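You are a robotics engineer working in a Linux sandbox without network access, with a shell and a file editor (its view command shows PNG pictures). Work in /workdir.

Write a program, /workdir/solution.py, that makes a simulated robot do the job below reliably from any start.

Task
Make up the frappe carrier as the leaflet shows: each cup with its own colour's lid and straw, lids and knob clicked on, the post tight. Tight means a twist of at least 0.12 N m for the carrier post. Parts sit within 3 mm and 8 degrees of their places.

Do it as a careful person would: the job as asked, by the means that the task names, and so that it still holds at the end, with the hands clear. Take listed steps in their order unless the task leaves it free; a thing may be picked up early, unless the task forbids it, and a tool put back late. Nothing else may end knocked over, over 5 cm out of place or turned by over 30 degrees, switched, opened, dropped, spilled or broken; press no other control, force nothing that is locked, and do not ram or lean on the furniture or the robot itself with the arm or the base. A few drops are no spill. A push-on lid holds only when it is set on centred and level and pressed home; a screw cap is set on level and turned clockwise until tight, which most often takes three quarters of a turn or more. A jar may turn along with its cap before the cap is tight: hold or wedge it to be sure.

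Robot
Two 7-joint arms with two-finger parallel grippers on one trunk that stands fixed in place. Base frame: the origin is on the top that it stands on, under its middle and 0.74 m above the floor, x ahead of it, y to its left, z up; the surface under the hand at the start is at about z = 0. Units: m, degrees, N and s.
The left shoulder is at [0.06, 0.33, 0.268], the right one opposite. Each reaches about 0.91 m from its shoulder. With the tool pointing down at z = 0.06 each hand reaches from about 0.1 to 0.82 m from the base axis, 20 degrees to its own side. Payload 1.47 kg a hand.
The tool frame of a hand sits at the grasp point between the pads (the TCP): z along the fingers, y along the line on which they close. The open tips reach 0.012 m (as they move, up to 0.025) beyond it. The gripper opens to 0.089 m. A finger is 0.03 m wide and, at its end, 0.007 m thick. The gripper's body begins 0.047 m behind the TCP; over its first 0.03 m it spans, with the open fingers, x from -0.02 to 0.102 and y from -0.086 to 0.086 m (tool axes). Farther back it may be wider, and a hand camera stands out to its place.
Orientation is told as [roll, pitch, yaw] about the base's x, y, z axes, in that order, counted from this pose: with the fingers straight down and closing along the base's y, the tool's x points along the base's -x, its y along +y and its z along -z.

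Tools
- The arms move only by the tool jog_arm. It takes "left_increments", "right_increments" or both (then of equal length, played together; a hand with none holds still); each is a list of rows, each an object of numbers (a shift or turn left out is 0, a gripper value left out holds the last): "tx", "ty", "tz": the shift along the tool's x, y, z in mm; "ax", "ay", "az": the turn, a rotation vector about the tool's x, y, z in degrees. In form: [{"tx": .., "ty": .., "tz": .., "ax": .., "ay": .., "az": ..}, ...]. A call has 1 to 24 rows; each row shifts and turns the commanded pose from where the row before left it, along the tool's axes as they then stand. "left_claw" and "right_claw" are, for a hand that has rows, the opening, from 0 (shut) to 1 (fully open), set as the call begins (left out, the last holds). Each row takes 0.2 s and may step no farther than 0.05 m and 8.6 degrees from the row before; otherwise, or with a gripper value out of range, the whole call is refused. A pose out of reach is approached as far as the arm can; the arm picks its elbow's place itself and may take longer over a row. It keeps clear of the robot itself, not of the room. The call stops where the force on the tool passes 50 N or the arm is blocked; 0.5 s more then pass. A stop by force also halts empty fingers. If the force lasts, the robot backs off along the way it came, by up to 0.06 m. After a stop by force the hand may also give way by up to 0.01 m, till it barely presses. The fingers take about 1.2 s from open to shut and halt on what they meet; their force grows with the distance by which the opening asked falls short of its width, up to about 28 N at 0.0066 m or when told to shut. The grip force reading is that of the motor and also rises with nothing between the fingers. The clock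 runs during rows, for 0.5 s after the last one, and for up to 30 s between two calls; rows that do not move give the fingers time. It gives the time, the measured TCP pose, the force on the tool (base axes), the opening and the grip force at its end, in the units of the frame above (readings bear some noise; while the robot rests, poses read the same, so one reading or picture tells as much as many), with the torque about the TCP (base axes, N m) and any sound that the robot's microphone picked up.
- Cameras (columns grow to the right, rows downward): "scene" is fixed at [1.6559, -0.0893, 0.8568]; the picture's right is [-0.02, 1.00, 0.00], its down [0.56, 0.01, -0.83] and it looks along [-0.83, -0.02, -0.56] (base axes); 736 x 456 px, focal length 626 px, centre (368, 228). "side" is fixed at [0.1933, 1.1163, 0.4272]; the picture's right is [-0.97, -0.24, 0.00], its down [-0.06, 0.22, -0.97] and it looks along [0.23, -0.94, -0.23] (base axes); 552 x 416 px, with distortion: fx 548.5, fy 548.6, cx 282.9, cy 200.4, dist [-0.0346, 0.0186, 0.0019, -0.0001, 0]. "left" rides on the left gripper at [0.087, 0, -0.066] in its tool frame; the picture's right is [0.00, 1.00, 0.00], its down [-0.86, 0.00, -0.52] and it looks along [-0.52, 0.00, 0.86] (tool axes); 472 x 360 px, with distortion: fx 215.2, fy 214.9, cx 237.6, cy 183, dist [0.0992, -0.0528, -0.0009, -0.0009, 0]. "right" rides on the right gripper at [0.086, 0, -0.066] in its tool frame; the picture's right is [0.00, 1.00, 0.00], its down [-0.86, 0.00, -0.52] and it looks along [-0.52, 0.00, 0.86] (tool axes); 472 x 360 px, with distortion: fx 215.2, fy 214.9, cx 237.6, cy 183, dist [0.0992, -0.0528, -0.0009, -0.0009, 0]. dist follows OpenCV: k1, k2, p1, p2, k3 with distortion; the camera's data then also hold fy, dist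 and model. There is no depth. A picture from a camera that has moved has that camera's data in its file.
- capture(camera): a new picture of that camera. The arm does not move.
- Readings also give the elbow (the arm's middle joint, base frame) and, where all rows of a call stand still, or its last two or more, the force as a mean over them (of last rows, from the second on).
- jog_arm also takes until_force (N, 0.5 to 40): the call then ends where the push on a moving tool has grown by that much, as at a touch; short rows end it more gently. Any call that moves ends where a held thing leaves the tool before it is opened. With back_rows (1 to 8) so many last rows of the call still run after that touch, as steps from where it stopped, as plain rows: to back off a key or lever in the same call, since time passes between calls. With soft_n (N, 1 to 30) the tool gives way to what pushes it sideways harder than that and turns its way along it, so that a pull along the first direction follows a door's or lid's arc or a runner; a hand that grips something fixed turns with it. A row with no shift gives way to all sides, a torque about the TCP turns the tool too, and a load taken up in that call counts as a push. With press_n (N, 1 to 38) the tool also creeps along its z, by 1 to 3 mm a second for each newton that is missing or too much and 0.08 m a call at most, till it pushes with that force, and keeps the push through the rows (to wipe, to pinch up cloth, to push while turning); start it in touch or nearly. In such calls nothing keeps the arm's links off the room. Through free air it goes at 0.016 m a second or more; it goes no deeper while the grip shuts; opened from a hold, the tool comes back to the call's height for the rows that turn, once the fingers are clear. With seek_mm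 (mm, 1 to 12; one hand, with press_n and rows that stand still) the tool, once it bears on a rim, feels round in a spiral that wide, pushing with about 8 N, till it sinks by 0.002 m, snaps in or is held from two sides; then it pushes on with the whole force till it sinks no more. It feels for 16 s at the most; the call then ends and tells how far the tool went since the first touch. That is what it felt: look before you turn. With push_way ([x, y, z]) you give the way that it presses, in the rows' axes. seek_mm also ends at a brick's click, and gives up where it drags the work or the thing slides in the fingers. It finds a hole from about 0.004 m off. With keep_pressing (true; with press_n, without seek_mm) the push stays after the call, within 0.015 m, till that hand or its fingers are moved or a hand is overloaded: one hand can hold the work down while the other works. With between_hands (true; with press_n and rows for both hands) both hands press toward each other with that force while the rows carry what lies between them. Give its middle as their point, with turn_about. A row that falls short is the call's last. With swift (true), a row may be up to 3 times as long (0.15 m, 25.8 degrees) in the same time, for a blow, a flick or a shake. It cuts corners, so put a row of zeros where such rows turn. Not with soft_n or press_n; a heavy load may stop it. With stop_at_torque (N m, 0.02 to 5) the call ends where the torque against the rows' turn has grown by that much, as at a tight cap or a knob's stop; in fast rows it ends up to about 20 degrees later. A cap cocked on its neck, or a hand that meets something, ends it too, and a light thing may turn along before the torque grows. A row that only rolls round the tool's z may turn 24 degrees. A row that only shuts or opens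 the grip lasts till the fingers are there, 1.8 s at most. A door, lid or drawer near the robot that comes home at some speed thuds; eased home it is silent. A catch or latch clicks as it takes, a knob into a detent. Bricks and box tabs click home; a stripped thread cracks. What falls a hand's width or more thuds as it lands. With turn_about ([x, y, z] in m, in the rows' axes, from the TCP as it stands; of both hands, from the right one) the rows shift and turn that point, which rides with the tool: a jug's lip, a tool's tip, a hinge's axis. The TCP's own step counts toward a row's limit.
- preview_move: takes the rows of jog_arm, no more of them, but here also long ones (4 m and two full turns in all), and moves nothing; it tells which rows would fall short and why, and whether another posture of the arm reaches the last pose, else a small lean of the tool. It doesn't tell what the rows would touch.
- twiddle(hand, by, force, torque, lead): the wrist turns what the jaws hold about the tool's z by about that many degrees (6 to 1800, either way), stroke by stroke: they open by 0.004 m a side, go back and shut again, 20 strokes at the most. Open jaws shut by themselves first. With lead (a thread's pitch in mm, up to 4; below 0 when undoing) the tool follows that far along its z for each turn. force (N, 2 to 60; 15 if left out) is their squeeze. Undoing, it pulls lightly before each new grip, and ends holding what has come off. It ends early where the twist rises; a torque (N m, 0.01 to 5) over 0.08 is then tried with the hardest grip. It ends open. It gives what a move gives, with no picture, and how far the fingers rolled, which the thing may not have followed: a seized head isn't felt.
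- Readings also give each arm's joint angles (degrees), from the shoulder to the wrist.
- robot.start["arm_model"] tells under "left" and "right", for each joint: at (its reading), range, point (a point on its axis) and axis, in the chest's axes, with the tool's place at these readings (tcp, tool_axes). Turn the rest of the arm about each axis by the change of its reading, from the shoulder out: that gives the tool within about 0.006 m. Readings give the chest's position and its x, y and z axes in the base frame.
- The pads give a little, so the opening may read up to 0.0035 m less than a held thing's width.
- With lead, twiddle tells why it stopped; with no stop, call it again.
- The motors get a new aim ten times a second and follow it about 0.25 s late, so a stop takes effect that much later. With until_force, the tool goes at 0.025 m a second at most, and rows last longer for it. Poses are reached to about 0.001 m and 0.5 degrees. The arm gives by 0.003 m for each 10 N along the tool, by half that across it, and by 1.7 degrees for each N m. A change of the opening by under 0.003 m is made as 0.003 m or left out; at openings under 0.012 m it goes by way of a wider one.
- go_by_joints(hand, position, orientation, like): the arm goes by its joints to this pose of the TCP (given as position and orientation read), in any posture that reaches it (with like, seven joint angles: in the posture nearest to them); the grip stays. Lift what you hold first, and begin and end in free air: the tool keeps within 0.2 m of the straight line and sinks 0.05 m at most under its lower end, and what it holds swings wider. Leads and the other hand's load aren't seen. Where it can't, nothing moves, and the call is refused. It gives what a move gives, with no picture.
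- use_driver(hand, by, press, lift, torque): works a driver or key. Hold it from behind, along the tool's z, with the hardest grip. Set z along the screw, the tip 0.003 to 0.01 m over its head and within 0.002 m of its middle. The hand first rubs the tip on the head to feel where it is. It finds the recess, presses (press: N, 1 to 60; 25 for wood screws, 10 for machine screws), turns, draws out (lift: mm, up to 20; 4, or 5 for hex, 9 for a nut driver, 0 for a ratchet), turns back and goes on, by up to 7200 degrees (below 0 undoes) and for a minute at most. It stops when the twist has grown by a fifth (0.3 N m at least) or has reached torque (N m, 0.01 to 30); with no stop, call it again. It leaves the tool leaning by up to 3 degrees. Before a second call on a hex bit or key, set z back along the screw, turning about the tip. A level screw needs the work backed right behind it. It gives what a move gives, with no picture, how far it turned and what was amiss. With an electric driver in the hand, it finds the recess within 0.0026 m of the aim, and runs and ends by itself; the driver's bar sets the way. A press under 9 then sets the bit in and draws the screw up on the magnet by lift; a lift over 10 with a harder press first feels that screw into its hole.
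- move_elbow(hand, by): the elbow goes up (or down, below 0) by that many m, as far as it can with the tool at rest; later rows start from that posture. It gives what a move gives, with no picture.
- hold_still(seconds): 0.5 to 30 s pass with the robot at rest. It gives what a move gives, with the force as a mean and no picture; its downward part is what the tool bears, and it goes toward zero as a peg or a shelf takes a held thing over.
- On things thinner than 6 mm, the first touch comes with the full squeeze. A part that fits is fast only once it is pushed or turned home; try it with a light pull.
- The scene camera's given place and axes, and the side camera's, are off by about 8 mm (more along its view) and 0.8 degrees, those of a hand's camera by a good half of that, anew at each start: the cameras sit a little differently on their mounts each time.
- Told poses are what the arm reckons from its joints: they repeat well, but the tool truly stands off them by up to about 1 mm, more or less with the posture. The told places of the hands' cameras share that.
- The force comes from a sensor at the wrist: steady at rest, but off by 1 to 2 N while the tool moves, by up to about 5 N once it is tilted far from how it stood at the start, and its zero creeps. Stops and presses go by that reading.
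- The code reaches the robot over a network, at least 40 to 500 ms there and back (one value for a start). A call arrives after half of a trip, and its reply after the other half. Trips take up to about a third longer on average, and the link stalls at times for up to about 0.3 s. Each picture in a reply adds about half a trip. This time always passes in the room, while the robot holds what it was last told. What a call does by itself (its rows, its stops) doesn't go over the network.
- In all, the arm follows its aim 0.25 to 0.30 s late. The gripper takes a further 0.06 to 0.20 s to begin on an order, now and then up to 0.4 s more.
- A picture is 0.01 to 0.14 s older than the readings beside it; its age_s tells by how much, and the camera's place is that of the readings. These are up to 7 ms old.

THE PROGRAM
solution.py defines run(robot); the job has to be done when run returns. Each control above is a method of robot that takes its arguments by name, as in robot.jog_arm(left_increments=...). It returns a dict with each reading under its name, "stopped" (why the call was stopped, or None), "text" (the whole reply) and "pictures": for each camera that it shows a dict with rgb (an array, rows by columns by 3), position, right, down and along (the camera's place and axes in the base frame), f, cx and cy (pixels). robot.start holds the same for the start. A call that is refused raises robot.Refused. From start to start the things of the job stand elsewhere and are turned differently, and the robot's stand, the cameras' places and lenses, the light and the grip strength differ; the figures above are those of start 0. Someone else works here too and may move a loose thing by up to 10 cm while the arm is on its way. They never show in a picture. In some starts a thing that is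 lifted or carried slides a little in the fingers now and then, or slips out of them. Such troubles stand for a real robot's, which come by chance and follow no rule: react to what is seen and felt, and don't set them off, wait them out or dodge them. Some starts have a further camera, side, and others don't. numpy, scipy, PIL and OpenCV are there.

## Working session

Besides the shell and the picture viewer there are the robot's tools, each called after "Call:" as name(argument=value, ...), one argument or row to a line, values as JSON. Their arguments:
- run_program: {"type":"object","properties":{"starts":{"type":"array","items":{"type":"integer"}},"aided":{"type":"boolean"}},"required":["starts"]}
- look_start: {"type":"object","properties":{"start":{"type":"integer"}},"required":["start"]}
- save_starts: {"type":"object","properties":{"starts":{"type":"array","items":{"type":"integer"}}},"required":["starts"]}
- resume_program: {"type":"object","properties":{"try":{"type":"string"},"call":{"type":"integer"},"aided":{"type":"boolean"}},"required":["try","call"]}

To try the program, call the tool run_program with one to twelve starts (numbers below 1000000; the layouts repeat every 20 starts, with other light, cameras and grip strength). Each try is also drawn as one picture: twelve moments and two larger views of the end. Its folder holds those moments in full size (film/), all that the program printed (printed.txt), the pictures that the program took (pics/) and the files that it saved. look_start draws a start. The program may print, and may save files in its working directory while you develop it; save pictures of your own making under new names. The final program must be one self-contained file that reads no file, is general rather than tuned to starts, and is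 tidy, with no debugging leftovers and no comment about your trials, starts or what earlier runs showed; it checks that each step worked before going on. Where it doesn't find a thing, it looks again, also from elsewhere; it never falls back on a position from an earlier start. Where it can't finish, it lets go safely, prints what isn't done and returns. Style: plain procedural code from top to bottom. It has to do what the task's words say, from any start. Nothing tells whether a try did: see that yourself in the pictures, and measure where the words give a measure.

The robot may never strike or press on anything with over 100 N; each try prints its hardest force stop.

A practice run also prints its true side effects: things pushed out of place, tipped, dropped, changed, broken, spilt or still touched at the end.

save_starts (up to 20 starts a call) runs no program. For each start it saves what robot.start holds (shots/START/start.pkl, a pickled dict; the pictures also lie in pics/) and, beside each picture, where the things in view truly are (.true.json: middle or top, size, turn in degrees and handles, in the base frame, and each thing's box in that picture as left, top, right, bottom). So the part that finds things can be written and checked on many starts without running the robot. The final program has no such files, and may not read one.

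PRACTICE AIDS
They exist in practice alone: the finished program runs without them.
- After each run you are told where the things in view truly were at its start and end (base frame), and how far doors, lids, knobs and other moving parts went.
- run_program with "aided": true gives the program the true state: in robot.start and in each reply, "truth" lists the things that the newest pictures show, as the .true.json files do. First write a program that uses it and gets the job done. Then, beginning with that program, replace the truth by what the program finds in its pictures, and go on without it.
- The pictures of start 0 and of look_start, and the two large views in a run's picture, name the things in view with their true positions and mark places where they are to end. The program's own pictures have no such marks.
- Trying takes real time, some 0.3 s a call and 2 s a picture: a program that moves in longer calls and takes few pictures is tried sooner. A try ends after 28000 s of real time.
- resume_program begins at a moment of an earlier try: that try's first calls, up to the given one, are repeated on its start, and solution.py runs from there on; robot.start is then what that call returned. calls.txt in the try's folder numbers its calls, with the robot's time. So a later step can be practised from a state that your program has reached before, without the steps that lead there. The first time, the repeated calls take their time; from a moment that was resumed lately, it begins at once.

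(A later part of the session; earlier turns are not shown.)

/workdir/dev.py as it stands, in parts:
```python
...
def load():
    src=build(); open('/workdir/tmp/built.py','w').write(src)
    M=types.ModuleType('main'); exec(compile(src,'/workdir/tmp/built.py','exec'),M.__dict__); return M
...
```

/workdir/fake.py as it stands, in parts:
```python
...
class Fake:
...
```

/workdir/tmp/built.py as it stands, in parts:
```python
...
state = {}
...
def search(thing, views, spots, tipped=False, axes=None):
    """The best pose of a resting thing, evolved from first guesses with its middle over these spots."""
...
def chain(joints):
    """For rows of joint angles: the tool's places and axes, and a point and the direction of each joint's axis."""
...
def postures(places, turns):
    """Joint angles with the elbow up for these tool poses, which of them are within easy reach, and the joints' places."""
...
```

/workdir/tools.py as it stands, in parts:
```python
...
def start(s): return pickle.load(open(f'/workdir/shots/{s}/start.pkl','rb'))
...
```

```bash
cd /workdir && grep -n "milk pot 3" runs/012_start33/log.txt | tail -32 | sed 's/  */ /g; s/, /,/g' | cut -c1-170; echo; W=150 ./L 012_start22 76 131 | grep -v "^ *[0-9]* [0-9.]* \(put_in\|line_up\)" | head -70
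```

```text
396: 188 515.6 = find (0.6743,[0.4142,0.064,0.0362],[0.0097,-0.0047,-0.9999]) milk pot 3 p [0.4188 0.0734 0.0121] tilt 18.9 ERR [2.3 4.2 3.3] true tilt 180 
397: 188 515.6 = adopt None milk pot 3 p [0.4145 0.0645 0.0364] tilt 178.9 ERR [-0.3 -0.7 0.4] true tilt 180 
398: 188 515.6 = locate False milk pot 3 p [0.4145 0.0645 0.0364] tilt 178.9 ERR [-0.3 -0.7 0.4] true tilt 180 m 0.81/0.9 v49 cpu 2.3
399: 188 515.6 = plan None milk pot 3 p [0.4145 0.0645 0.0364] tilt 178.9 ERR [-0.3 -0.7 0.4] true tilt 180 
400: 188 515.6 = plan None milk pot 3 p [0.4145 0.0645 0.0364] tilt 178.9 ERR [-0.3 -0.7 0.4] true tilt 180 
401: 188 515.6 seek milk pot 3
409: 193 528.1 = find (0.6371,[0.4115,0.0713,0.0112],[0.1813,-0.1424,0.9731]) milk pot 3 
410: 193 528.1 = adopt None milk pot 3 p [0.4129 0.0719 0.0114] tilt 12.7 ERR [-0. 4.6 3.1] true tilt 180 
411: 193 528.1 = seek None milk pot 3 p [0.4129 0.0719 0.0114] tilt 12.7 ERR [-0. 4.6 3.1] true tilt 180 
412: 193 528.1 PRINT milk pot 3: there is no way to take the milk pot 3
415: 193 528.1 = bring False milk pot 3 p [0.4129 0.0719 0.0114] tilt 12.7 ERR [-0. 4.6 3.1] true tilt 180 cpu 32.5
416: 193 528.1 CHECKPOINT 193 milk pot 3
464: 220 591.2 bring milk pot 3
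465: 220 591.2 take milk pot 3
466: 220 591.2 = plan ([0.4109,0.0583,0.0506],..,0.0350,None) milk pot 3 p [0.4129 0.0719 0.0114] tilt 12.7 ERR [-0. 4.6 3.1] true tilt 180 
468: 222 595.4 = locate True milk pot 3 p [0.4161 0.0699 0.0114] tilt 12.7 ERR [3.1 2.6 3.1] true tilt 180 m 0.53/0.5 v59 
473: 227 602.8 = measure_grip 0.2806 milk pot 3 p [0.4163 0.07 0.0104] tilt 12.5 held [ 4.3 0.2 42.2] -9.9 ERR [2.3 3.7 2.1] true tilt 180 m 0.28/0.4 v60 
474: 227 602.8 PRINT milk pot 3: what the fingers hold doesn't look like the milk pot 3
478: 228 605.4 put_in milk pot 3
479: 228 605.4 line_up milk pot 3
483: 232 610.0 = measure_grip 0.5403 milk pot 3 p [0.4691 0.0217 0.0413] tilt 0.1 held [12.1 0.3 43.3] -9.6 ERR [ 4.1 12.6 1.3] true tilt 167 m 0.54/0.8 v61 
487: 235 615.0 = measure_grip 0.5173 milk pot 3 p [0.4691 0.0196 0.0333] tilt 15.2 held [16.3 0.6 51.8] 5.4 ERR [ 8.6 11.9 -6.1] true tilt 167 m 0.52/0.9 v62 
492: 239 620.7 = measure_grip 0.4292 milk pot 3 p [0.467 0.0193 0.041 ] tilt 7.4 held [21.1 0.3 51.8] 12.9 ERR [ 9.8 12. -10.1] true tilt 160 m 0.43/0.9 v63 
497: 243 626.2 = measure_grip 0.3361 milk pot 3 p [0.466 0.0152 0.0412] tilt 0.6 held [21.2 0.5 51.7] 13.2 ERR [ 9. 11.1 -12.8] true tilt 154 m 0.34/0.9 v64 
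499: 243 626.2 = line_up True milk pot 3 p [0.466 0.0152 0.0412] tilt 0.6 held [21.2 0.5 51.7] 13.2 ERR [ 9. 11.1 -12.8] true tilt 154 cpu 5.9
500: 243 626.2 lower milk pot 3
505: 247 633.7 = lower True milk pot 3 p [0.4669 0.0162 0.02 ] tilt 0.2 held [21.2 0.5 51.7] 13.2 ERR [ 9.8 12.2 -34. ] true tilt 154 
509: 250 636.7 = measure_seat 0.4563 milk pot 3 p [0.465 0.0141 0.0159] tilt 0.1 ERR [ 5. 7.1 -12.1] true tilt 180 m 0.46/0.8 v65 
510: 250 636.7 = sits True milk pot 3 p [0.465 0.0141 0.0159] tilt 0.1 ERR [ 5. 7.1 -12.1] true tilt 180 
511: 250 636.7 = put_in True milk pot 3 p [0.465 0.0141 0.0159] tilt 0.1 ERR [ 5. 7.1 -12.1] true tilt 180 cpu 7.0
512: 250 636.7 = bring True milk pot 3 p [0.465 0.0141 0.0159] tilt 0.1 ERR [ 5. 7.1 -12.1] true tilt 180 cpu 9.8
513: 250 636.7 CHECKPOINT 250 milk pot 3

 76 278.9 > j 18 [0.5029,-0.1009,0.2866] [0.0,0.0,-150.1] gap 0.0357 F [0.2,0.0,-0.5] 
 77 283.3 > j 6 {'uf': 5} [0.5026,-0.1018,0.2614] [0.0,-0.1,-149.6] gap 0.0357 F [0.0,-0.2,-0.3] 
 78 285.2 = measure_grip 0.6916 knob p [ 0.5031 -0.103 0.2248] tilt 0.2 held [-0.1 1.3 36.6] 0.2 ERR [ 0.1 -1.1 0.3] tt 0 m 0.69/1.0 v21 
 78 285.2 = measure_carrier True m 0.89/1.0 v21 c [ 0.5038 -0.1021] 134.85 
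 78 285.2 = line_up True knob p [ 0.5031 -0.103 0.2248] tilt 0.2 held [-0.1 1.3 36.6] 0.2 ERR [ 0.1 -1.1 0.3] tt 0 
 78 285.2 lower knob
 79 285.2 > j 6 {'uf': 4} [0.5033,-0.1012,0.2337] [0.4,-0.5,-149.5] gap 0.0357 F [0.1,0.0,-0.3] 
 80 288.6 > j 3 {'uf': 4} [0.5039,-0.1008,0.229] [0.0,-0.1,-149.6] gap 0.0357 F [0.2,0.0,-0.3] 
 81 290.0 > j 10 {'uf': 3} [0.5037,-0.1011,0.2253] [0.0,-0.1,-149.6] gap 0.0357 F [0.4,-0.2,0.2] STOP row 7 : touch
 82 292.1 > j 3 {'uf': 4} [0.5022,-0.1024,0.2294] [0.0,-0.1,-149.6] gap 0.0357 F [0.0,0.2,-0.3] 
 83 293.5 > j 10 {'uf': 3} [0.5028,-0.1016,0.2259] [0.4,-0.3,-149.6] gap 0.0357 F [0.4,0.2,-0.1] STOP row 6 : touch
 84 295.4 > j 2 {'uf': 4} [0.5039,-0.1007,0.2292] [0.0,-0.1,-149.6] gap 0.0357 F [-0.1,0.3,-0.4] 
 85 296.5 > j 10 {'uf': 3} [0.5043,-0.1008,0.2252] [0.0,-0.1,-149.6] gap 0.0357 F [-0.2,-0.3,0.0] STOP row 7 : touch
 86 298.6 > j 3 {'uf': 4} [0.5045,-0.1018,0.2294] [0.4,-0.3,-149.6] gap 0.0357 F [-0.1,0.1,-0.3] 
 87 299.9 > j 10 {'uf': 3} [0.5039,-0.1019,0.2231] [0.4,-0.3,-149.6] gap 0.0357 F [0.5,1.2,-0.9] STOP row 8 : touch
 88 302.2 > j 4 {'uf': 4} [0.5031,-0.1003,0.2296] [0.0,0.0,-149.6] gap 0.0357 F [-0.2,0.1,0.0] 
 89 303.8 > j 10 {'uf': 3} [0.5037,-0.1011,0.2255] [0.0,0.0,-149.6] gap 0.0357 F [0.2,-0.2,0.5] STOP row 7 : touch
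 90 305.8 > j 3 {'uf': 4} [0.501,-0.102,0.2292] [0.4,-0.3,-149.6] gap 0.0357 F [0.1,0.1,-0.2] 
 91 307.2 > j 10 {'uf': 3} [0.5011,-0.102,0.2276] [0.4,-0.3,-149.6] gap 0.0357 F [-0.1,0.2,0.4] STOP row 5 : touch
 92 308.9 > j 3 {'uf': 4} [0.5054,-0.1007,0.2303] [0.0,-0.1,-149.6] gap 0.0357 F [0.1,0.0,-0.1] 
 93 310.2 > j 11 {'uf': 3} [0.5053,-0.1006,0.2256] [0.0,-0.1,-149.6] gap 0.0357 F [-0.3,0.1,0.2] STOP row 8 : touch
 94 312.5 > j 3 {'uf': 4} [0.5031,-0.1033,0.2292] [0.0,-0.1,-149.6] gap 0.0357 F [-0.1,0.3,0.0] 
 95 313.8 > j 10 {'uf': 3} [0.5036,-0.1029,0.2258] [0.4,-0.3,-149.6] gap 0.0357 F [0.4,0.9,-0.1] STOP row 6 : touch
 96 315.8 > j 3 {'uf': 4} [0.5038,-0.0998,0.2289] [0.0,0.0,-149.6] gap 0.0357 F [0.1,0.1,-0.3] 
 97 317.1 > j 10 {'uf': 3} [0.5041,-0.0998,0.2264] [0.0,-0.1,-149.6] gap 0.0357 F [-0.2,0.0,0.1] STOP row 6 : touch
 98 319.0 > j 3 {'uf': 4} [0.5015,-0.1008,0.2293] [0.5,-0.3,-149.6] gap 0.0357 F [0.3,0.2,-0.1] 
 99 320.4 > j 10 {'uf': 3} [0.5014,-0.1005,0.2276] [0.4,-0.3,-149.6] gap 0.0357 F [0.1,-0.1,0.3] STOP row 5 : touch
 100 322.0 > j 3 {'uf': 4} [0.5051,-0.1021,0.2303] [0.0,-0.1,-149.6] gap 0.0357 F [-0.1,-0.1,-0.4] 
 101 323.3 > j 11 {'uf': 3} [0.5059,-0.1019,0.2258] [0.0,-0.1,-149.6] gap 0.0357 F [-0.4,0.3,0.2] STOP row 7 : touch
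 102 325.4 > j 4 {'uf': 4} [0.5007,-0.1031,0.2283] [0.0,-0.1,-149.6] gap 0.0357 F [0.0,0.1,-0.3] 
 103 327.0 > j 9 {'uf': 3} [0.5008,-0.1033,0.2275] [0.0,-0.1,-149.6] gap 0.0357 F [-0.1,-0.2,0.5] STOP row 5 : touch
 104 328.7 > j 4 {'uf': 4} [0.506,-0.0996,0.2307] [0.4,-0.3,-149.6] gap 0.0357 F [0.0,0.1,-0.3] 
 105 330.2 > j 11 {'uf': 3} [0.5062,-0.0998,0.227] [0.4,-0.4,-149.6] gap 0.0357 F [-0.2,0.2,0.2] STOP row 6 : touch
 105 332.1 = lower False knob p [ 0.5066 -0.1013 0.1904] tilt 0.3 held [-0.1 1.3 36.6] 0.2 ERR [ 3.7 0.8 -34.1] tt 0 
 105 332.1 PRINT The knob did not go in; trying again.
 106 332.1 > j 3 [0.5061,-0.0997,0.2485] [0.4,-0.3,-149.6] gap 0.0357 F [0.2,0.2,-0.3] 
 107 333.4 > j 2 [0.5057,-0.1,0.286] [0.4,-0.4,-149.6] gap 0.0357 F [-0.1,0.0,-0.9] 
 108 334.8 > j 3 [0.5041,-0.1008,0.2865] [0.0,-0.1,-150.1] gap 0.0357 F [-0.1,0.2,-0.3] 
 109 336.1 > j 6 {'uf': 5} [0.5037,-0.1008,0.2613] [0.0,-0.1,-150.1] gap 0.0357 F [0.0,0.3,-0.2] 
 110 338.1 = measure_grip 0.7042 knob p [ 0.5042 -0.102 0.2246] tilt 0.2 held [-0.1 1.3 36.7] 0.2 ERR [ 0.2 -1.1 1.1] tt 0 m 0.70/1.0 v22 
 110 338.1 = measure_carrier True m 0.89/1.0 v22 c [ 0.5037 -0.102 ] 134.85 
 110 338.1 = line_up True knob p [ 0.5042 -0.102 0.2246] tilt 0.2 held [-0.1 1.3 36.7] 0.2 ERR [ 0.2 -1.1 1.1] tt 0 cpu 2.1
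 110 338.1 lower knob
 111 338.1 > j 6 {'uf': 4} [0.5034,-0.1024,0.2341] [0.4,-0.3,-150.1] gap 0.0357 F [0.0,0.2,-0.3] 
 112 342.2 > j 3 {'uf': 4} [0.5036,-0.1005,0.2296] [0.4,-0.3,-150.1] gap 0.0357 F [-0.1,-0.1,-0.2] 
 113 343.5 > j 10 {'uf': 3} [0.5035,-0.1012,0.2254] [0.0,0.0,-150.1] gap 0.0357 F [0.4,-0.1,0.5] STOP row 7 : touch
 114 345.6 > j 3 {'uf': 4} [0.5021,-0.1013,0.229] [0.5,-0.3,-150.1] gap 0.0357 F [0.2,0.0,-0.4] 
 115 347.0 > j 10 {'uf': 3} [0.5025,-0.1014,0.226] [0.5,-0.3,-150.1] gap 0.0357 F [0.3,-0.2,-0.1] STOP row 5 : touch
 116 348.7 > j 2 {'uf': 4} [0.5045,-0.1012,0.2298] [0.0,0.0,-150.1] gap 0.0357 F [-0.1,0.1,-0.4] 
 117 349.9 > j 10 {'uf': 3} [0.5047,-0.1005,0.2257] [0.0,-0.1,-150.1] gap 0.0357 F [-0.2,-0.2,0.4] STOP row 6 : touch
 118 351.8 > j 2 {'uf': 4} [0.5041,-0.1016,0.229] [0.5,-0.3,-150.0] gap 0.0357 F [0.3,0.1,-0.3] 
 119 352.9 > j 10 {'uf': 3} [0.5041,-0.1019,0.2182] [0.0,0.0,-150.1] gap 0.0357 F [0.0,0.3,-0.1] 
 120 355.6 > j 7 {'uf': 3} [0.5044,-0.1021,0.2166] [0.0,-0.1,-150.1] gap 0.0357 F [0.0,0.1,0.6] STOP row 5 : touch
 120 357.3 = lower True knob p [ 0.5049 -0.1033 0.1799] tilt 0.2 held [-0.1 1.3 36.7] 0.2 ERR [ 0.9 -2.4 -43.6] tt 0 
 121 357.3 > j 1 {'claw': 0.56} [0.5041,-0.1025,0.2165] [0.5,-0.3,-150.1] gap 0.0501 F [0.1,0.1,0.0] 
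 122 358.7 > j 5 [0.5034,-0.1025,0.2765] [0.5,-0.2,-150.1] gap 0.0501 F [0.3,0.2,0.0] 
 122 360.5 press_knob knob
 123 360.5 > j 1 {'claw': 0.0} [0.5047,-0.1034,0.2674] [-0.3,-0.3,-150.0] gap 0.0 F [0.2,0.1,0.1] 
 124 361.9 > j 1 {'claw': 0.0} [0.5047,-0.1035,0.2674] [-0.3,-0.3,-150.0] gap 0.0 F [0.0,0.1,-0.1] 
 125 362.9 > j 18 {'uf': 3} [0.5054,-0.1036,0.2361] [0.0,0.1,-150.0] gap 0.0 F [0.2,0.0,1.0] STOP row 18 : touch
 125 367.2 press
 126 367.2 > j 12 {'uf': 13} [0.5056,-0.1032,0.2361] [0.0,0.1,-150.0] gap 0.0 F [-0.4,0.1,1.5] STOP row 9 : touch
 127 369.8 > j 15 {'uf': 20} [0.5057,-0.1031,0.2361] [0.0,0.1,-150.0] gap 0.0 F [-0.8,-0.1,1.7] STOP row 12 : touch
 128 372.9 > j 20 {'uf': 28} [0.5058,-0.103,0.2351] [0.0,0.2,-150.0] gap 0.0 F [-0.2,0.0,0.9] snap STOP row 17 : touch
 129 377.0 > j 1 [0.5057,-0.103,0.2351] [0.0,0.1,-150.0] gap 0.0 F [0.3,0.2,0.4] 
 129 378.0 = press True 
 130 378.0 > j 6 {'claw': 0.56} [0.5044,-0.1033,0.2947] [0.0,0.1,-150.0] gap 0.0501 F [0.1,0.0,-0.3] 
 130 379.9 = press_knob True knob p [ 0.5049 -0.1033 0.1799] tilt 0.2 ERR [ 0.9 -2.4 -43.6] tt 0 
 131 379.9 = measure_carrier True m 0.88/0.9 v23 c [ 0.5041 -0.1018] 134.84 
 131 379.9 = measure_seat 0.7215 knob p [ 0.5043 -0.1025 0.1775] tilt 0.0 ERR [-0.7 -0.5 -1. ] tt 0 m 0.72/1.0 v23 
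```

```bash
cd /workdir && cat > tmp/h1.py <<'E'
import re,glob,collections,numpy as np
for f in sorted(glob.glob('runs/012_*/log.txt')):
    D=collections.defaultdict(list)
    for l in open(f):
        m=re.search(r'= measure_grip (\S+) (.*?) p \[.*held \[(.*?)\]',l)
        if m and float(m[1])>0.5:
            k=[w for w in m[2].split() if w in('post','knob','pot','tin','cup','lid','straw')][0]
            D[k].append(float(m[3].split()[1]))
    print(f[5:16],' '.join(f"{k} {np.median(v):+.1f}~{np.std(v):.1f}" for k,v in D.items()))
E
python3 tmp/h1.py; cat tmp/g6.py | head -30; grep -n -B2 -A12 "preview" tmp/src_ctx4/*.py runs/009_start0/built.py | head -50; grep -h "^3[12] " runs/009_start0/texts.txt | cut -c1-700
```

```text
012_start21 post -0.8~1.0
012_start22 post +0.8~0.2 knob +1.2~0.4 pot +0.9~0.2 tin +0.8~0.3 cup +0.2~0.5
012_start23 post -0.6~0.1 knob +0.8~0.3 pot +0.5~0.5 tin +0.5~0.2 cup -0.1~0.6 lid -0.2~0.4 straw +0.4~0.8
012_start24 post +0.5~0.0 knob +0.6~0.5 pot +0.9~0.2 tin +0.8~0.2 cup -0.3~1.0 lid +1.0~0.4 straw +0.6~0.6
012_start25 post +0.2~0.1 knob -0.2~0.1 pot -0.5~0.5 tin -0.9~0.7 cup -0.5~0.6 lid -0.1~0.4 straw -1.1~0.4
012_start26 post +1.2~0.3 knob +1.2~0.1 pot +0.0~0.7 tin +0.8~0.4 cup -0.1~0.7 lid +0.8~0.4 straw +0.5~0.3
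012_start27 post +0.2~0.0 knob +0.5~0.5 pot +0.7~0.3 tin +0.2~0.3 cup +0.1~0.4 lid +0.2~0.4 straw +0.2~0.5
012_start33 post +0.1~0.1 knob +0.0~0.2 pot +0.5~0.3 tin -0.7~0.2 cup -0.2~0.8 lid +0.2~0.3 straw +0.1~0.5
from dev import *
M=load(); o=[]
for a in sys.argv[1:]:
    run,n=a.split(':')
    s=[s for s in snaps(run) if s['number']==int(n)][0]
    v=restore(M,run,s); t=M.things[s['name']]
    if t.get('held'):
        M.fit(t,[v],(0.001,0.0005,0.0001,0.01,0.01,0.01),axes=s['tool'][1])
    else: M.fit(t,[v],(0.003,0.003,1e-4,1e-4,1e-4,1e-4))
    print(a,s['what'],t['name'],M.match(t,[v]))
    c=M.project(v,M.middle(t)[None])[0]*4; x,y=int(c[0]),int(c[1])
    o.append(draw(M,v,[t],4)[y-230:y+250,x-210:x+210])
cv2.imwrite('tmp/a.png',np.vstack([np.hstack(o[i:i+4]) for i in range(0,len(o),4)]))
```

```bash
cd /workdir && export OMP_NUM_THREADS=1 && cat > tmp/h2.py <<'E'
import sys; sys.path.insert(0,'/workdir')
from fake import *
import re
M=load()
for s in (21,22,23,24,25,26,27,33):
    M.state.update(robot=Fake(s%20),hand='right')
    Q=[];N=[]
    for l in open(f'runs/012_start{s}/log.txt'):
        m=re.search(r' q (\[.*?\])',l)
        if m and int(l.split()[0])>3: Q.append(eval(m[1])); N.append(int(l.split()[0]))
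    Q=np.array(Q,float); p,R,pts,_=M.chain(Q)
    J,easy,P=M.postures(p,R)
    d=np.linalg.norm(pts[:,3]-P[:,3],axis=1)
    i=np.argmin(pts[:,3,2]); j=np.argmin(pts[:,3,1]); k=np.argmin(pts[:,3,0])
    print(s,'elbow dev pct',np.percentile(d,[50,90,99]).round(2),'lowest',N[i],pts[i,3].round(2),'out',N[j],pts[j,3].round(2),'back',N[k],pts[k,3].round(2),'n(z<.4)',(pts[:,3,2]<0.4).sum())
E
python3 tmp/h2.py; python3 - <<'E'
import sys; sys.path.insert(0,'/workdir')
from dev import *
s=start(0); print(s['arm_model']['right']); print([k for k in s])
E
```

```text
21 elbow dev pct [0.02 0.22 0.29] lowest 160 [ 0.28 -0.52  0.21] out 178 [ 0.11 -0.54  0.47] back 31 [-0.08 -0.28  0.53] n(z<.4) 31
22 elbow dev pct [0.02 0.09 0.34] lowest 383 [-0.18 -0.5   0.31] out 386 [-0.02 -0.57  0.42] back 383 [-0.18 -0.5   0.31] n(z<.4) 13
23 elbow dev pct [0.01 0.03 0.13] lowest 347 [ 0.35 -0.31  0.34] out 32 [-0.16 -0.47  0.41] back 32 [-0.16 -0.47  0.41] n(z<.4) 22
24 elbow dev pct [0.06 0.25 0.39] lowest 316 [ 0.17 -0.08  0.15] out 535 [ 0.06 -0.52  0.5 ] back 32 [-0.17 -0.47  0.41] n(z<.4) 54
25 elbow dev pct [0.13 0.32 0.39] lowest 482 [ 0.12 -0.62  0.26] out 482 [ 0.12 -0.62  0.26] back 32 [-0.16 -0.48  0.41] n(z<.4) 179
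26 elbow dev pct [0.01 0.06 0.13] lowest 345 [ 0.3  -0.16  0.33] out 549 [-0.08 -0.41  0.52] back 657 [-0.19 -0.22  0.38] n(z<.4) 45
27 elbow dev pct [0.04 0.14 0.2 ] lowest 428 [ 0.35 -0.29  0.31] out 104 [ 0.03 -0.55  0.46] back 101 [-0.11 -0.39  0.51] n(z<.4) 37
33 elbow dev pct [0.02 0.04 0.16] lowest 574 [ 0.34 -0.27  0.34] out 412 [ 0.21 -0.46  0.49] back 672 [-0.1  -0.37  0.52] n(z<.4) 47
{'at': [90.54, -58.94, -66.98, 113.6, -52.39, 95.76, -147.41], 'range': [[-175.0, 175.0], [-116.0, 118.0], [-175.0, 175.0], [-3.0, 181.0], [-175.0, 175.0], [-95.0, 178.0], [-175.0, 175.0]], 'point': [[0.06, -0.33, 0.0], [0.06, -0.33, 0.0], [0.0623, -0.581, 0.1512], [0.1106, -0.5699, 0.1688], [0.4268, -0.4408, 0.2503], [0.4268, -0.4408, 0.2503], [0.4908, -0.3998, 0.1533]], 'axis': [[0.0, 0.0, 1.0], [-1.0, -0.0094, 0.0], [0.008, -0.8566, 0.516], [-0.3955, 0.4712, 0.7884], [0.8384, 0.5357, 0.1005], [-0.5385, 0.8427, 0.0003], [0.0, 0.0003, -1.0]], 'slides': [False, False, False, False, False, False, False], 'tcp': [0.4908, -0.3997, 0.0035], 'tool_axes': [[-1.0, 0.0002, 0.0], [0.0002, 1.0, 0.0003], [0.0, 0.0003, -1.0]]}
['stopped', 'text', 'clock', 'left_position', 'left_orientation', 'left_contact_force', 'left_ft_torque', 'left_finger_gap', 'left_gripper_force', 'left_joint angles', 'left_elbow', 'right_position', 'right_orientation', 'right_contact_force', 'right_ft_torque', 'right_finger_gap', 'right_gripper_force', 'right_joint angles', 'right_elbow', 'chest position', 'chest axes', 'pictures', 'arm_model']
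```

```bash
cd /workdir && export OMP_NUM_THREADS=1 && cat > tmp/h3.py <<'E'
import sys; sys.path.insert(0,'/workdir')
from fake import *
import re
M=load()
for s in (21,23,24,25,26,27,33):
    M.state.update(robot=Fake(s%20),hand='right')
    Q=[];N=[]
    for l in open(f'runs/012_start{s}/log.txt'):
        m=re.search(r' q (\[.*?\])',l)
        if m and int(l.split()[0])>3: Q.append(eval(m[1])); N.append(int(l.split()[0]))
    Q=np.array(Q,float); p,R,pts,_=M.chain(Q)
    J,easy,P=M.postures(p,R)
    d=np.linalg.norm(pts[:,3]-P[:,3],axis=1)
    for i in range(1,len(d)):
        if d[i]-d[i-1]>0.06: print(s,N[i],'%.2f>%.2f'%(d[i-1],d[i]),p[i-1].round(2),p[i].round(2),Q[i-1].astype(int).tolist(),Q[i].astype(int).tolist(),'model',J[i].astype(int).tolist(),easy[i])
E
python3 tmp/h3.py | sed 's/, /,/g; s/  */ /g'
```

```text
21 30 0.01>0.08 [0.17 0.12 0.23] [0.24 0.03 0.23] [32,-2,43,118,2,63,-90] [15,-23,41,135,25,60,7] model [60,-17,0,135,7,55,21] True
21 133 0.02>0.12 [ 0.88 -0.17 0.25] [ 0.57 -0.09 0.28] [3,70,52,26,-67,61,0] [-27,35,73,86,-34,83,47] model [25,16,0,87,0,75,25] True
21 135 0.12>0.26 [ 0.57 -0.09 0.28] [ 0.19 -0.1 0.28] [-27,35,73,86,-34,83,47] [-58,64,141,142,-34,94,-20] model [58,-44,0,144,1,78,-60] True
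21 145 0.14>0.22 [0.33 0.09 0.23] [0.24 0.11 0.23] [-17,31,87,109,-33,72,95] [-10,49,100,112,-49,83,20] model [67,0,0,115,0,63,-15] True
21 148 0.27>0.37 [0.16 0.13 0.23] [ 0.4 -0.04 0.11] [3,60,105,112,-57,92,-46] [-46,83,97,130,-75,77,-50] model [36,4,0,135,23,36,-115] True
21 156 0.19>0.26 [ 0.64 -0.17 0.12] [ 0.64 -0.19 0.11] [-34,62,76,88,-60,79,107] [-47,82,90,89,-61,78,13] model [5,33,0,92,28,59,-36] True
21 178 0.11>0.25 [ 0.47 -0.09 0.24] [ 0.31 -0.23 0.42] [2,55,67,61,-41,131,14] [-84,55,147,114,-29,113,41] model [21,-36,0,116,0,99,0] True
23 30 0.01>0.08 [0.21 0.14 0.23] [ 0.15 -0. 0.23] [40,4,33,112,-3,64,-62] [55,-37,23,151,4,53,-137] model [80,-33,0,150,-14,54,-122] True
23 32 0.08>0.15 [ 0.15 -0. 0.23] [ 0.15 -0.14 0.21] [55,-37,23,151,4,53,-137] [38,-70,23,165,21,77,-78] model [67,-64,0,165,-3,72,-53] True
24 30 0.01>0.09 [0.23 0.14 0.24] [ 0.16 -0. 0.23] [37,5,35,111,-4,64,-62] [50,-37,26,150,6,53,-140] model [78,-33,0,149,-14,54,-123] True
24 32 0.09>0.17 [ 0.16 -0. 0.23] [ 0.15 -0.14 0.21] [50,-37,26,150,6,53,-140] [36,-71,26,165,24,78,-80] model [69,-64,0,166,-3,72,-52] True
24 300 0.02>0.12 [ 0.45 -0.39 0.14] [ 0.44 -0.41 0.11] [-37,-7,28,140,5,46,-148] [-68,-25,68,162,1,8,-33] model [-10,-10,0,156,-62,20,12] True
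24 316 0.02>0.48 [ 0.55 -0.36 0.12] [ 0.54 -0.37 0.12] [-143,-5,143,142,48,9,-133] [-103,-116,78,147,130,105,-175] model [2,3,0,141,81,3,160] False
24 326 0.31>0.39 [ 0.59 -0.38 0.14] [ 0.54 -0.36 0.11] [-123,-80,80,104,78,97,-3] [-95,-84,89,151,131,78,-63] model [-2,4,0,139,130,12,-119] True
24 356 0.13>0.30 [ 0.71 -0.16 0.06] [ 0.47 -0.2 0.21] [-132,-71,114,65,62,78,-29] [-81,-64,71,121,58,92,48] model [17,-6,0,126,0,60,92] True
24 377 0.13>0.23 [ 0.74 -0.26 0.06] [ 0.53 -0.14 0.21] [-143,-72,114,62,63,79,-21] [-89,-53,86,106,53,83,-14] model [21,8,0,110,0,61,22] True
24 398 0.07>0.25 [ 0.85 -0.36 0.06] [ 0.6 -0.36 0.1 ] [-162,-81,115,42,73,62,-24] [-108,-56,100,123,76,47,-33] model [-2,14,0,129,-16,17,27] True
24 449 0.14>0.27 [ 0.4 -0.13 0.2 ] [0.23 0.06 0.23] [-42,-30,64,132,30,66,-160] [-29,-58,70,122,53,88,-75] model [65,-8,0,126,0,61,-33] True
24 470 0.10>0.23 [ 0.47 -0.2 0.25] [0.26 0.03 0.22] [-54,-23,63,123,24,69,-77] [-27,-48,70,125,45,80,-42] model [60,-10,0,128,0,61,-5] True
24 524 0.01>0.10 [0.18 0.1 0.2 ] [ 0.41 -0.13 0.4 ] [-56,3,131,123,-3,60,7] [-85,25,131,103,-19,94,32] model [29,-14,0,103,0,90,14] True
24 535 0.12>0.19 [ 0.41 -0.13 0.24] [ 0.31 -0.23 0.42] [-86,27,124,129,-24,68,35] [-99,48,150,116,-22,107,30] model [21,-36,0,117,0,99,-1] True
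25 30 0.01>0.08 [0.21 0.14 0.23] [0.15 0. 0.23] [39,5,34,112,-3,64,-61] [54,-36,25,150,4,53,-137] model [81,-32,0,149,-14,54,-121] True
25 32 0.08>0.16 [0.15 0. 0.23] [ 0.15 -0.14 0.21] [54,-36,25,150,4,53,-137] [39,-71,25,165,22,77,-76] model [71,-64,0,165,-5,72,-49] True
25 323 0.05>0.15 [ 0.64 -0.22 0.25] [ 0.27 -0.35 0.28] [27,42,-37,59,30,100,26] [29,-61,-21,150,-18,89,108] model [-4,-55,0,150,0,84,84] True
25 333 0.05>0.12 [0.37 0.05 0.23] [0.29 0.09 0.23] [158,-12,-103,113,-12,65,76] [162,-25,-90,113,-27,69,16] model [61,2,0,114,0,63,-4] True
25 361 0.14>0.23 [ 0.39 -0.05 0.15] [0.31 0.09 0.14] [129,-28,-84,131,-34,57,65] [175,-58,-94,106,-53,86,37] model [59,16,0,110,0,63,0] True
25 401 0.23>0.33 [ 0.58 -0.33 0.13] [ 0.49 -0.32 0.15] [132,-75,-89,83,-65,110,31] [106,-75,-79,116,-59,96,80] model [-1,6,0,121,7,64,29] True
25 433 0.11>0.24 [ 0.67 -0.37 0.12] [ 0.54 -0.15 0.17] [153,-75,-99,49,-74,114,-4] [147,-72,-86,85,-56,107,57] model [18,26,0,89,5,83,16] True
25 470 0.09>0.38 [ 0.65 -0.12 0.15] [ 0.51 -0.32 0.2 ] [170,-74,-99,45,-56,107,55] [107,-85,-66,121,-75,103,-51] model [0,-4,0,127,2,52,-103] True
25 491 0.25>0.35 [ 0.67 -0.2 0.06] [ 0.47 -0.2 0.21] [146,-89,-86,81,-90,94,36] [121,-76,-67,121,-66,102,142] model [17,-6,0,127,0,59,92] True
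25 512 0.17>0.31 [ 0.74 -0.26 0.06] [ 0.53 -0.14 0.21] [152,-87,-88,61,-88,93,29] [137,-75,-73,104,-70,102,66] model [21,8,0,109,0,62,21] True
25 533 0.08>0.33 [ 0.85 -0.31 0.06] [ 0.64 -0.33 0.1 ] [160,-89,-92,40,-96,71,26] [112,-83,-87,114,-97,77,48] model [0,20,0,120,-1,19,1] True
25 548 0.28>0.38 [ 0.64 -0.32 0.06] [ 0.38 -0.28 0.17] [125,-82,-91,96,-83,88,40] [95,-81,-63,144,-63,98,17] model [9,-25,0,150,0,54,-36] True
25 570 0.13>0.33 [ 0.73 -0.45 0.06] [ 0.5 -0.31 0.09] [139,-77,-106,58,-71,84,18] [104,-73,-86,127,-74,83,-44] model [2,7,0,133,0,39,-92] True
25 679 0.14>0.23 [ 0.52 -0.14 0.25] [ 0.49 -0.1 0.27] [125,-31,-89,109,-34,72,32] [136,-53,-76,104,-51,92,-70] model [28,1,0,108,0,70,-106] True
25 710 0.10>0.17 [0.18 0.1 0.21] [ 0.4 -0.14 0.4 ] [162,-20,-82,122,-22,63,24] [111,-38,-54,103,-30,100,28] model [28,-15,0,105,0,90,-1] True
26 491 0.03>0.12 [ 0.86 -0.32 0.07] [ 0.63 -0.31 0.1 ] [10,62,-14,62,14,27,2] [56,30,-50,127,15,10,30] model [2,19,0,123,-53,18,80] True
26 657 0.01>0.10 [ 0.58 -0.2 0.28] [ 0.19 -0.37 0.24] [7,11,8,95,-2,74,76] [-26,-77,-11,163,5,94,92] model [-45,-74,0,162,15,97,75] True
27 89 0.00>0.11 [ 0.32 -0.19 0.05] [ 0.25 -0.2 0.09] [21,0,-12,152,40,52,33] [26,-39,40,174,-8,45,109] model [58,-31,0,171,-37,53,130] True
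27 98 0.04>0.13 [ 0.26 -0.21 0.1 ] [ 0.25 -0.21 0.09] [46,-29,-16,165,-9,53,8] [79,-26,-72,155,4,63,-112] model [9,-8,0,153,26,69,-132] True
27 104 0.06>0.16 [ 0.24 -0.2 0.12] [ 0.22 -0.19 0.12] [51,-49,-17,173,-16,56,-5] [73,-57,-39,172,-36,64,-98] model [39,-47,0,174,0,54,-125] True
27 239 0.03>0.13 [0.32 0.22 0.09] [0.3 0.23 0.12] [56,62,-20,59,64,103,-134] [108,49,-58,88,44,67,-18] model [66,32,0,90,0,55,6] True
27 257 0.08>0.16 [ 0.39 -0.06 0.12] [0.33 0.01 0.14] [123,17,-84,132,18,50,-64] [118,34,-84,121,49,79,25] model [43,6,0,124,19,61,47] True
27 302 0.09>0.19 [ 0.65 -0.25 0.12] [ 0.51 -0.18 0.17] [33,62,-56,56,43,101,-13] [90,42,-93,122,65,78,61] model [11,2,0,126,26,49,85] True
27 461 0.04>0.10 [ 0.5 -0.04 0.2 ] [ 0.69 -0.19 0.1 ] [68,17,-39,104,12,64,-50] [44,53,-49,76,40,69,18] model [12,41,0,78,0,60,38] True
27 470 0.06>0.14 [ 0.77 -0.39 0.06] [ 0.64 -0.35 0.06] [14,74,-55,42,53,80,100] [41,47,-52,99,43,56,8] model [-1,32,0,101,-1,45,34] True
27 476 0.04>0.11 [ 0.62 -0.27 0.24] [ 0.66 -0.36 0.1 ] [35,20,-34,94,12,68,-106] [34,46,-49,89,37,64,-18] model [-2,34,0,90,0,56,3] True
27 529 0.00>0.07 [0.3 0.06 0.2 ] [ 0.4 -0.19 0.21] [71,-1,-12,122,0,59,3] [57,-24,-32,141,-15,58,7] model [22,-20,0,141,0,56,-5] True
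33 412 0.02>0.09 [ 0.54 -0.16 0.23] [ 0.68 -0.39 0.11] [-8,8,30,109,-5,64,-82] [-50,34,44,114,46,17,-98] model [-11,26,0,110,74,33,-112] True
33 496 0.01>0.15 [ 0.5 -0.2 0.29] [ 0.43 -0.11 0.14] [22,-25,-5,143,-2,31,-118] [-43,-32,71,165,-35,-24,-118] model [27,-10,0,151,-120,10,-49] True
```

```bash
cd /workdir && W=170 ./L 012_start21 36 75 | cut -c1-170; cat tmp/s1.py; export OMP_NUM_THREADS=1; python3 tmp/s1.py 2>&1 | tail -40
```

```text
 36 133.1 > j 1 [0.2302,-0.0388,0.2009] [0.0,0.3,-115.6] gap 0.034 F [0.1,0.0,0.2] 
 37 135.2 > j 9 {'uf': 5} [0.2308,-0.0381,0.1559] [0.0,0.3,-115.6] gap 0.034 F [0.1,-0.1,0.3] 
 38 137.8 > j 4 {'uf': 5} [0.23,-0.0384,0.1453] [0.2,-0.2,-115.6] gap 0.034 F [0.4,-0.1,0.1] 
 39 139.4 > j 1 {'claw': 0.0} [0.2301,-0.0384,0.1454] [0.2,-0.1,-115.6] gap 0.0199 F [0.4,-0.2,0.3] 
 40 140.8 = measure_grip 0.6290 post p [ 0.2307 -0.038 0.0081] tilt 0.3 held [ 0.9 -0.1 137.3] 0.4 ERR [0.5 0.6 0.1] tt 0 m 0.63/1.0 v13 
 41 140.8 > j 6 [0.2299,-0.0379,0.1854] [0.2,-0.1,-115.6] gap 0.0195 F [0.1,-0.1,-0.4] 
 41 143.9 = take None post p [ 0.2305 -0.0375 0.0481] tilt 0.3 held [ 0.9 -0.1 137.3] 0.4 ERR [ 0.3 1.1 40.1] tt 0 cpu 2.8
 41 143.9 put_in post
 41 143.9 line_up post
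 42 143.9 > j 11 [0.4361,-0.1017,0.2138] [0.3,-0.6,-120.0] gap 0.0199 F [0.2,-0.1,-0.4] 
 43 147.2 > j 5 {'uf': 5} [0.4365,-0.1018,0.1967] [0.1,-0.2,-120.0] gap 0.0199 F [0.2,0.1,0.7] STOP row 5 : touch
 43 149.2 PRINT post: the arm was stopped: row 5 : touch
 43 149.2 recover
 44 149.2 > j 5 [0.4361,-0.1023,0.2364] [0.0,-0.2,-120.0] gap 0.0199 F [0.3,-0.2,-0.6] 
 44 151.0 = recover None 
 44 151.0 put_in post
 44 151.0 line_up post
 45 151.0 > j 3 [0.4361,-0.1015,0.2154] [0.3,-0.6,-120.0] gap 0.0199 F [0.2,-0.1,-0.5] 
 46 152.7 > j 6 {'uf': 5} [0.4365,-0.1021,0.1962] [0.2,-0.6,-120.0] gap 0.0199 F [0.5,0.3,0.6] STOP row 6 : touch
 46 154.8 PRINT post: the arm was stopped: row 6 : touch
 46 154.8 recover
 47 154.8 > j 5 [0.4355,-0.1027,0.237] [0.3,-0.6,-120.0] gap 0.0199 F [0.3,0.0,-0.5] 
 47 156.6 = recover None 
 47 156.6 put_in post
 47 156.6 line_up post
 48 156.6 > j 3 [0.4353,-0.1024,0.2144] [0.1,-0.2,-120.0] gap 0.0199 F [0.2,-0.1,-0.6] 
 49 158.1 > j 5 {'uf': 5} [0.4364,-0.1021,0.1964] [0.0,-0.1,-120.0] gap 0.0199 F [0.2,0.4,0.8] STOP row 5 : touch
 49 160.0 PRINT post: the arm was stopped: row 5 : touch
 49 160.0 recover
 50 160.0 > j 5 [0.4361,-0.1019,0.2365] [0.0,-0.2,-120.0] gap 0.0199 F [0.3,-0.1,-0.6] 
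 50 161.8 = recover None 
 50 161.8 put_in post
 50 161.8 line_up post
 51 161.8 > j 3 [0.4358,-0.1026,0.2149] [0.3,-0.6,-120.0] gap 0.0199 F [0.2,0.0,-0.3] 
 52 164.2 > j 6 {'uf': 5} [0.4364,-0.102,0.196] [0.3,-0.6,-120.0] gap 0.0199 F [0.3,0.3,0.8] STOP row 6 : touch
 52 166.4 PRINT post: the arm was stopped: row 6 : touch
 52 166.4 recover
 53 166.4 > j 5 [0.4348,-0.1018,0.2361] [0.3,-0.6,-120.0] gap 0.0199 F [0.2,0.0,-0.5] 
 53 169.0 = recover None 
 53 169.0 put_in post
 53 169.0 line_up post
 54 169.0 > j 3 [0.4357,-0.1019,0.2151] [0.1,-0.2,-120.0] gap 0.0199 F [0.4,-0.2,-0.5] 
 55 170.5 > j 6 {'uf': 5} [0.4369,-0.1016,0.1962] [0.2,-0.4,-120.0] gap 0.0199 F [0.4,0.4,1.0] STOP row 6 : touch
 55 172.7 PRINT post: the arm was stopped: row 6 : touch
 55 172.7 recover
 56 172.7 > j 5 [0.4357,-0.1026,0.2366] [0.2,-0.5,-120.0] gap 0.0199 F [0.2,-0.1,-0.6] 
 56 174.4 = recover None 
 56 174.4 give_up
 56 174.4 set_down post
 57 174.4 > j 12 [0.6072,-0.2112,0.1943] [0.3,-0.4,-134.8] gap 0.0199 F [0.4,0.1,-0.3] 
 58 178.2 > j 5 {'uf': 5} [0.606,-0.2118,0.175] [0.3,-0.3,-134.8] gap 0.0199 F [0.5,0.3,0.6] STOP row 5 : touch
 59 180.2 > j 18 {'uf': 3} [0.6057,-0.2114,0.175] [0.3,-0.4,-134.8] gap 0.0199 F [0.3,0.1,1.0] STOP row 2 : touch
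 60 181.4 > j 1 {'claw': 0.38} [0.6057,-0.2114,0.1749] [0.3,-0.4,-134.8] gap 0.034 F [0.1,0.0,0.4] 
 61 182.9 > j 6 [0.6067,-0.2114,0.2357] [0.3,-0.3,-134.7] gap 0.034 F [0.4,0.0,0.4] 
 61 184.9 = give_up None 
 61 184.9 = bring False post p [ 0.6061 -0.2119 0.0377] tilt 0.1 ERR [ 376. -172.8 29.7] tt 0 cpu 4.4
 61 184.9 CHECKPOINT 61 post
 61 184.9 bring post
 61 184.9 take post
 61 184.9 = plan ([0.6059,-0.2117,0.1747],..,0.0200,None) post p [ 0.6061 -0.2119 0.0377] tilt 0.1 ERR [ 376. -172.8 29.7] tt 0 
 62 184.9 > j 9 {'claw': 0.38} [0.606,-0.2119,0.2339] [0.3,-0.3,-173.9] gap 0.034 F [0.2,0.1,0.4] 
 63 189.5 = locate False post p [ 0.726 -0.1517 0.0162] tilt 87.8 ERR [-11.5 3. 1.3] tt 90 m 0.65/0.9 v14 
 63 189.5 = plan ([0.6074,-0.1978,0.0391],..,0.0200,([0.6466,-0.312,0.008],[0.0,0.0,1.0])) post p [ 0.726 -0.1517 0.0162] tilt 87.8 ERR [-11.5 3. 1.3] tt 90 cpu 2.7
 64 189.5 > j 8 {'claw': 0.38} [0.6079,-0.1974,0.0987] [-0.1,-1.8,-159.2] gap 0.034 F [0.2,-0.2,0.2] 
 65 196.5 look_at [0.6515,-0.1801,0.0193] 0.2000
 66 196.5 > j 23 {'claw': 1.0} [0.6474,-0.197,0.1242] [0.0,0.2,75.1] gap 0.0888 F [0.3,0.1,0.2] 
 67 203.0 = look_at v16 
 67 203.0 look_at [0.6515,-0.1801,0.0193] 0.2000
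 68 203.0 > j 21 {'claw': 1.0} [0.6421,-0.182,0.124] [-0.1,-0.1,-158.9] gap 0.0888 F [0.2,-0.1,0.1] 
 69 208.7 > j 21 {'claw': 1.0} [0.6384,-0.1681,0.1243] [0.0,-0.1,-45.0] gap 0.0888 F [0.4,0.1,0.2] 
 70 213.7 = look_at v17 
 70 213.7 = locate False post p [ 0.5877 -0.2108 0.018 ] tilt 90.1 ERR [ 2.1 -0.1 -0.1] tt 90 m 0.58/1.0 v17 cpu 2.9
 70 213.7 = plan None post p [ 0.5877 -0.2108 0.018 ] tilt 90.1 ERR [ 2.1 -0.1 -0.1] tt 90 
 70 213.7 = plan None post p [ 0.5877 -0.2108 0.018 ] tilt 90.1 ERR [ 2.1 -0.1 -0.1] tt 90 
 70 213.7 seek post
 70 213.7 look_at [0.5877,-0.2108,0.02] 0.3200
 71 213.7 > j 22 {'claw': 1.0} [0.6567,-0.1706,0.2272] [-0.3,-0.3,-149.8] gap 0.0888 F [0.3,0.0,0.2] 
 72 221.9 = look_at v18 
 72 221.9 look_at [0.5877,-0.2108,0.02] 0.3200
 73 221.9 > j 23 {'claw': 1.0} [0.588,-0.2902,0.2272] [-0.3,-0.2,90.0] gap 0.0888 F [0.2,0.0,0.2] 
 74 228.2 = look_at v19 
 74 228.2 = seek None post p [ 0.5893 -0.2198 0.0217] tilt 92.0 ERR [ 2.4 -5.8 0.9] tt 90 
 74 228.2 PRINT post: there is no way to take the post
 74 228.2 recover
 75 228.2 > j 1 {'claw': 1.0} [0.5881,-0.2902,0.2271] [-0.3,-0.2,90.0] gap 0.0888 F [0.2,0.0,0.3] 
# true in-hand changes between successive measure_grip snapshots
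from dev import *
M=load()
for run in sys.argv[1:]:
  last=None
  for s in snaps(run):
    if s['what']=='locate': last=None
    if s['what']!='measure_grip': continue
    t=s['pre'][0][s['name']]; q=true_for(M,t,s['truth']); place,turn=s['tool']
    if not q: continue
    now=(np.array(q['centre'])-place)@turn
    if last is not None and last[0]==s['name'] and np.linalg.norm(now-last[1])>0.002:
        print(run[4:],s['n'],'v%d'%s['number'],s['name'],'tool',((now-last[1])*1000).round(0),'world',(turn@(now-last[1])*1000).round(0),'tilt true',q['tilt'],'believed %.0f'%M.tilt(t['a']))
    last=s['name'],now
```

```bash
cd /workdir && cat > tmp/h4.py <<'E'
import re,glob,collections,numpy as np
for what in('measure_seat','locate True','measure_grip'):
    D=collections.defaultdict(list)
    for f in sorted(glob.glob('runs/012_*/log.txt')):
        for l in open(f):
            m=re.search(r'= '+what+r' (.*?) p \[.* m (\S+)/',l)
            if m:
                k=[w for w in m[1].split() if w in('post','knob','pot','tin','cup','lid','straw')][0]
                D[m[1].split()[-2]+k if k=='tin' else k].append(float(m[2]))
    print(what)
    for k,v in D.items(): print('  ',k,len(v),np.sort(v)[:9].round(2).tolist(),np.median(v))
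E
python3 tmp/h4.py; export OMP_NUM_THREADS=1; python3 - <<'E'
import cv2,numpy as np
o=[cv2.imread(f'/workdir/runs/012_start25/v0{n}.jpg')[100:560,200:750] for n in (66,67)]
cv2.imwrite('/workdir/tmp/a.png',np.hstack(o))
E
```

```text
measure_seat
   post 7 [0.63, 0.64, 0.67, 0.69, 0.7, 0.71, 0.73] 0.69
   knob 7 [0.66, 0.71, 0.72, 0.72, 0.72, 0.74, 0.76] 0.72
   pot 28 [0.46, 0.82, 0.83, 0.84, 0.85, 0.87, 0.87, 0.88, 0.88] 0.89
   sugartin 7 [0.59, 0.64, 0.66, 0.67, 0.69, 0.7, 0.71] 0.67
   coffeetin 7 [0.67, 0.67, 0.72, 0.73, 0.74, 0.78, 0.79] 0.73
   cup 27 [0.72, 0.74, 0.76, 0.78, 0.8, 0.8, 0.8, 0.8, 0.81] 0.81
   lid 24 [0.61, 0.62, 0.64, 0.66, 0.66, 0.66, 0.67, 0.68, 0.68] 0.695
   straw 29 [0.28, 0.3, 0.36, 0.41, 0.44, 0.45, 0.48, 0.5, 0.5] 0.53
locate True
   post 10 [0.6, 0.61, 0.68, 0.68, 0.68, 0.69, 0.69, 0.71, 0.72] 0.685
   knob 12 [0.43, 0.65, 0.65, 0.68, 0.69, 0.72, 0.73, 0.74, 0.75] 0.725
   pot 38 [0.53, 0.53, 0.59, 0.63, 0.67, 0.68, 0.69, 0.69, 0.74] 0.8
   sugartin 7 [0.44, 0.66, 0.69, 0.69, 0.71, 0.72, 0.75] 0.69
   coffeetin 9 [0.71, 0.74, 0.75, 0.75, 0.76, 0.76, 0.77, 0.79, 0.81] 0.76
   cup 36 [0.76, 0.77, 0.77, 0.78, 0.79, 0.79, 0.8, 0.8, 0.81] 0.84
   lid 33 [0.67, 0.69, 0.7, 0.7, 0.73, 0.73, 0.73, 0.73, 0.74] 0.76
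   straw 24 [0.73, 0.73, 0.75, 0.76, 0.77, 0.77, 0.8, 0.8, 0.81] 0.83
measure_grip
   post 20 [0.53, 0.54, 0.57, 0.6, 0.6, 0.6, 0.61, 0.61, 0.62] 0.63
   knob 25 [0.44, 0.51, 0.57, 0.59, 0.6, 0.61, 0.61, 0.62, 0.62] 0.67
   pot 80 [0.28, 0.34, 0.37, 0.43, 0.46, 0.5, 0.52, 0.54, 0.58] 0.695
   sugartin 15 [0.54, 0.55, 0.56, 0.58, 0.58, 0.59, 0.59, 0.59, 0.6] 0.59
   coffeetin 14 [0.65, 0.67, 0.68, 0.68, 0.68, 0.69, 0.69, 0.7, 0.71] 0.695
   cup 69 [0.44, 0.57, 0.61, 0.61, 0.62, 0.64, 0.64, 0.66, 0.66] 0.72
   lid 64 [0.51, 0.51, 0.52, 0.53, 0.56, 0.57, 0.58, 0.58, 0.58] 0.645
   straw 49 [0.65, 0.67, 0.67, 0.68, 0.68, 0.68, 0.68, 0.68, 0.69] 0.71
```

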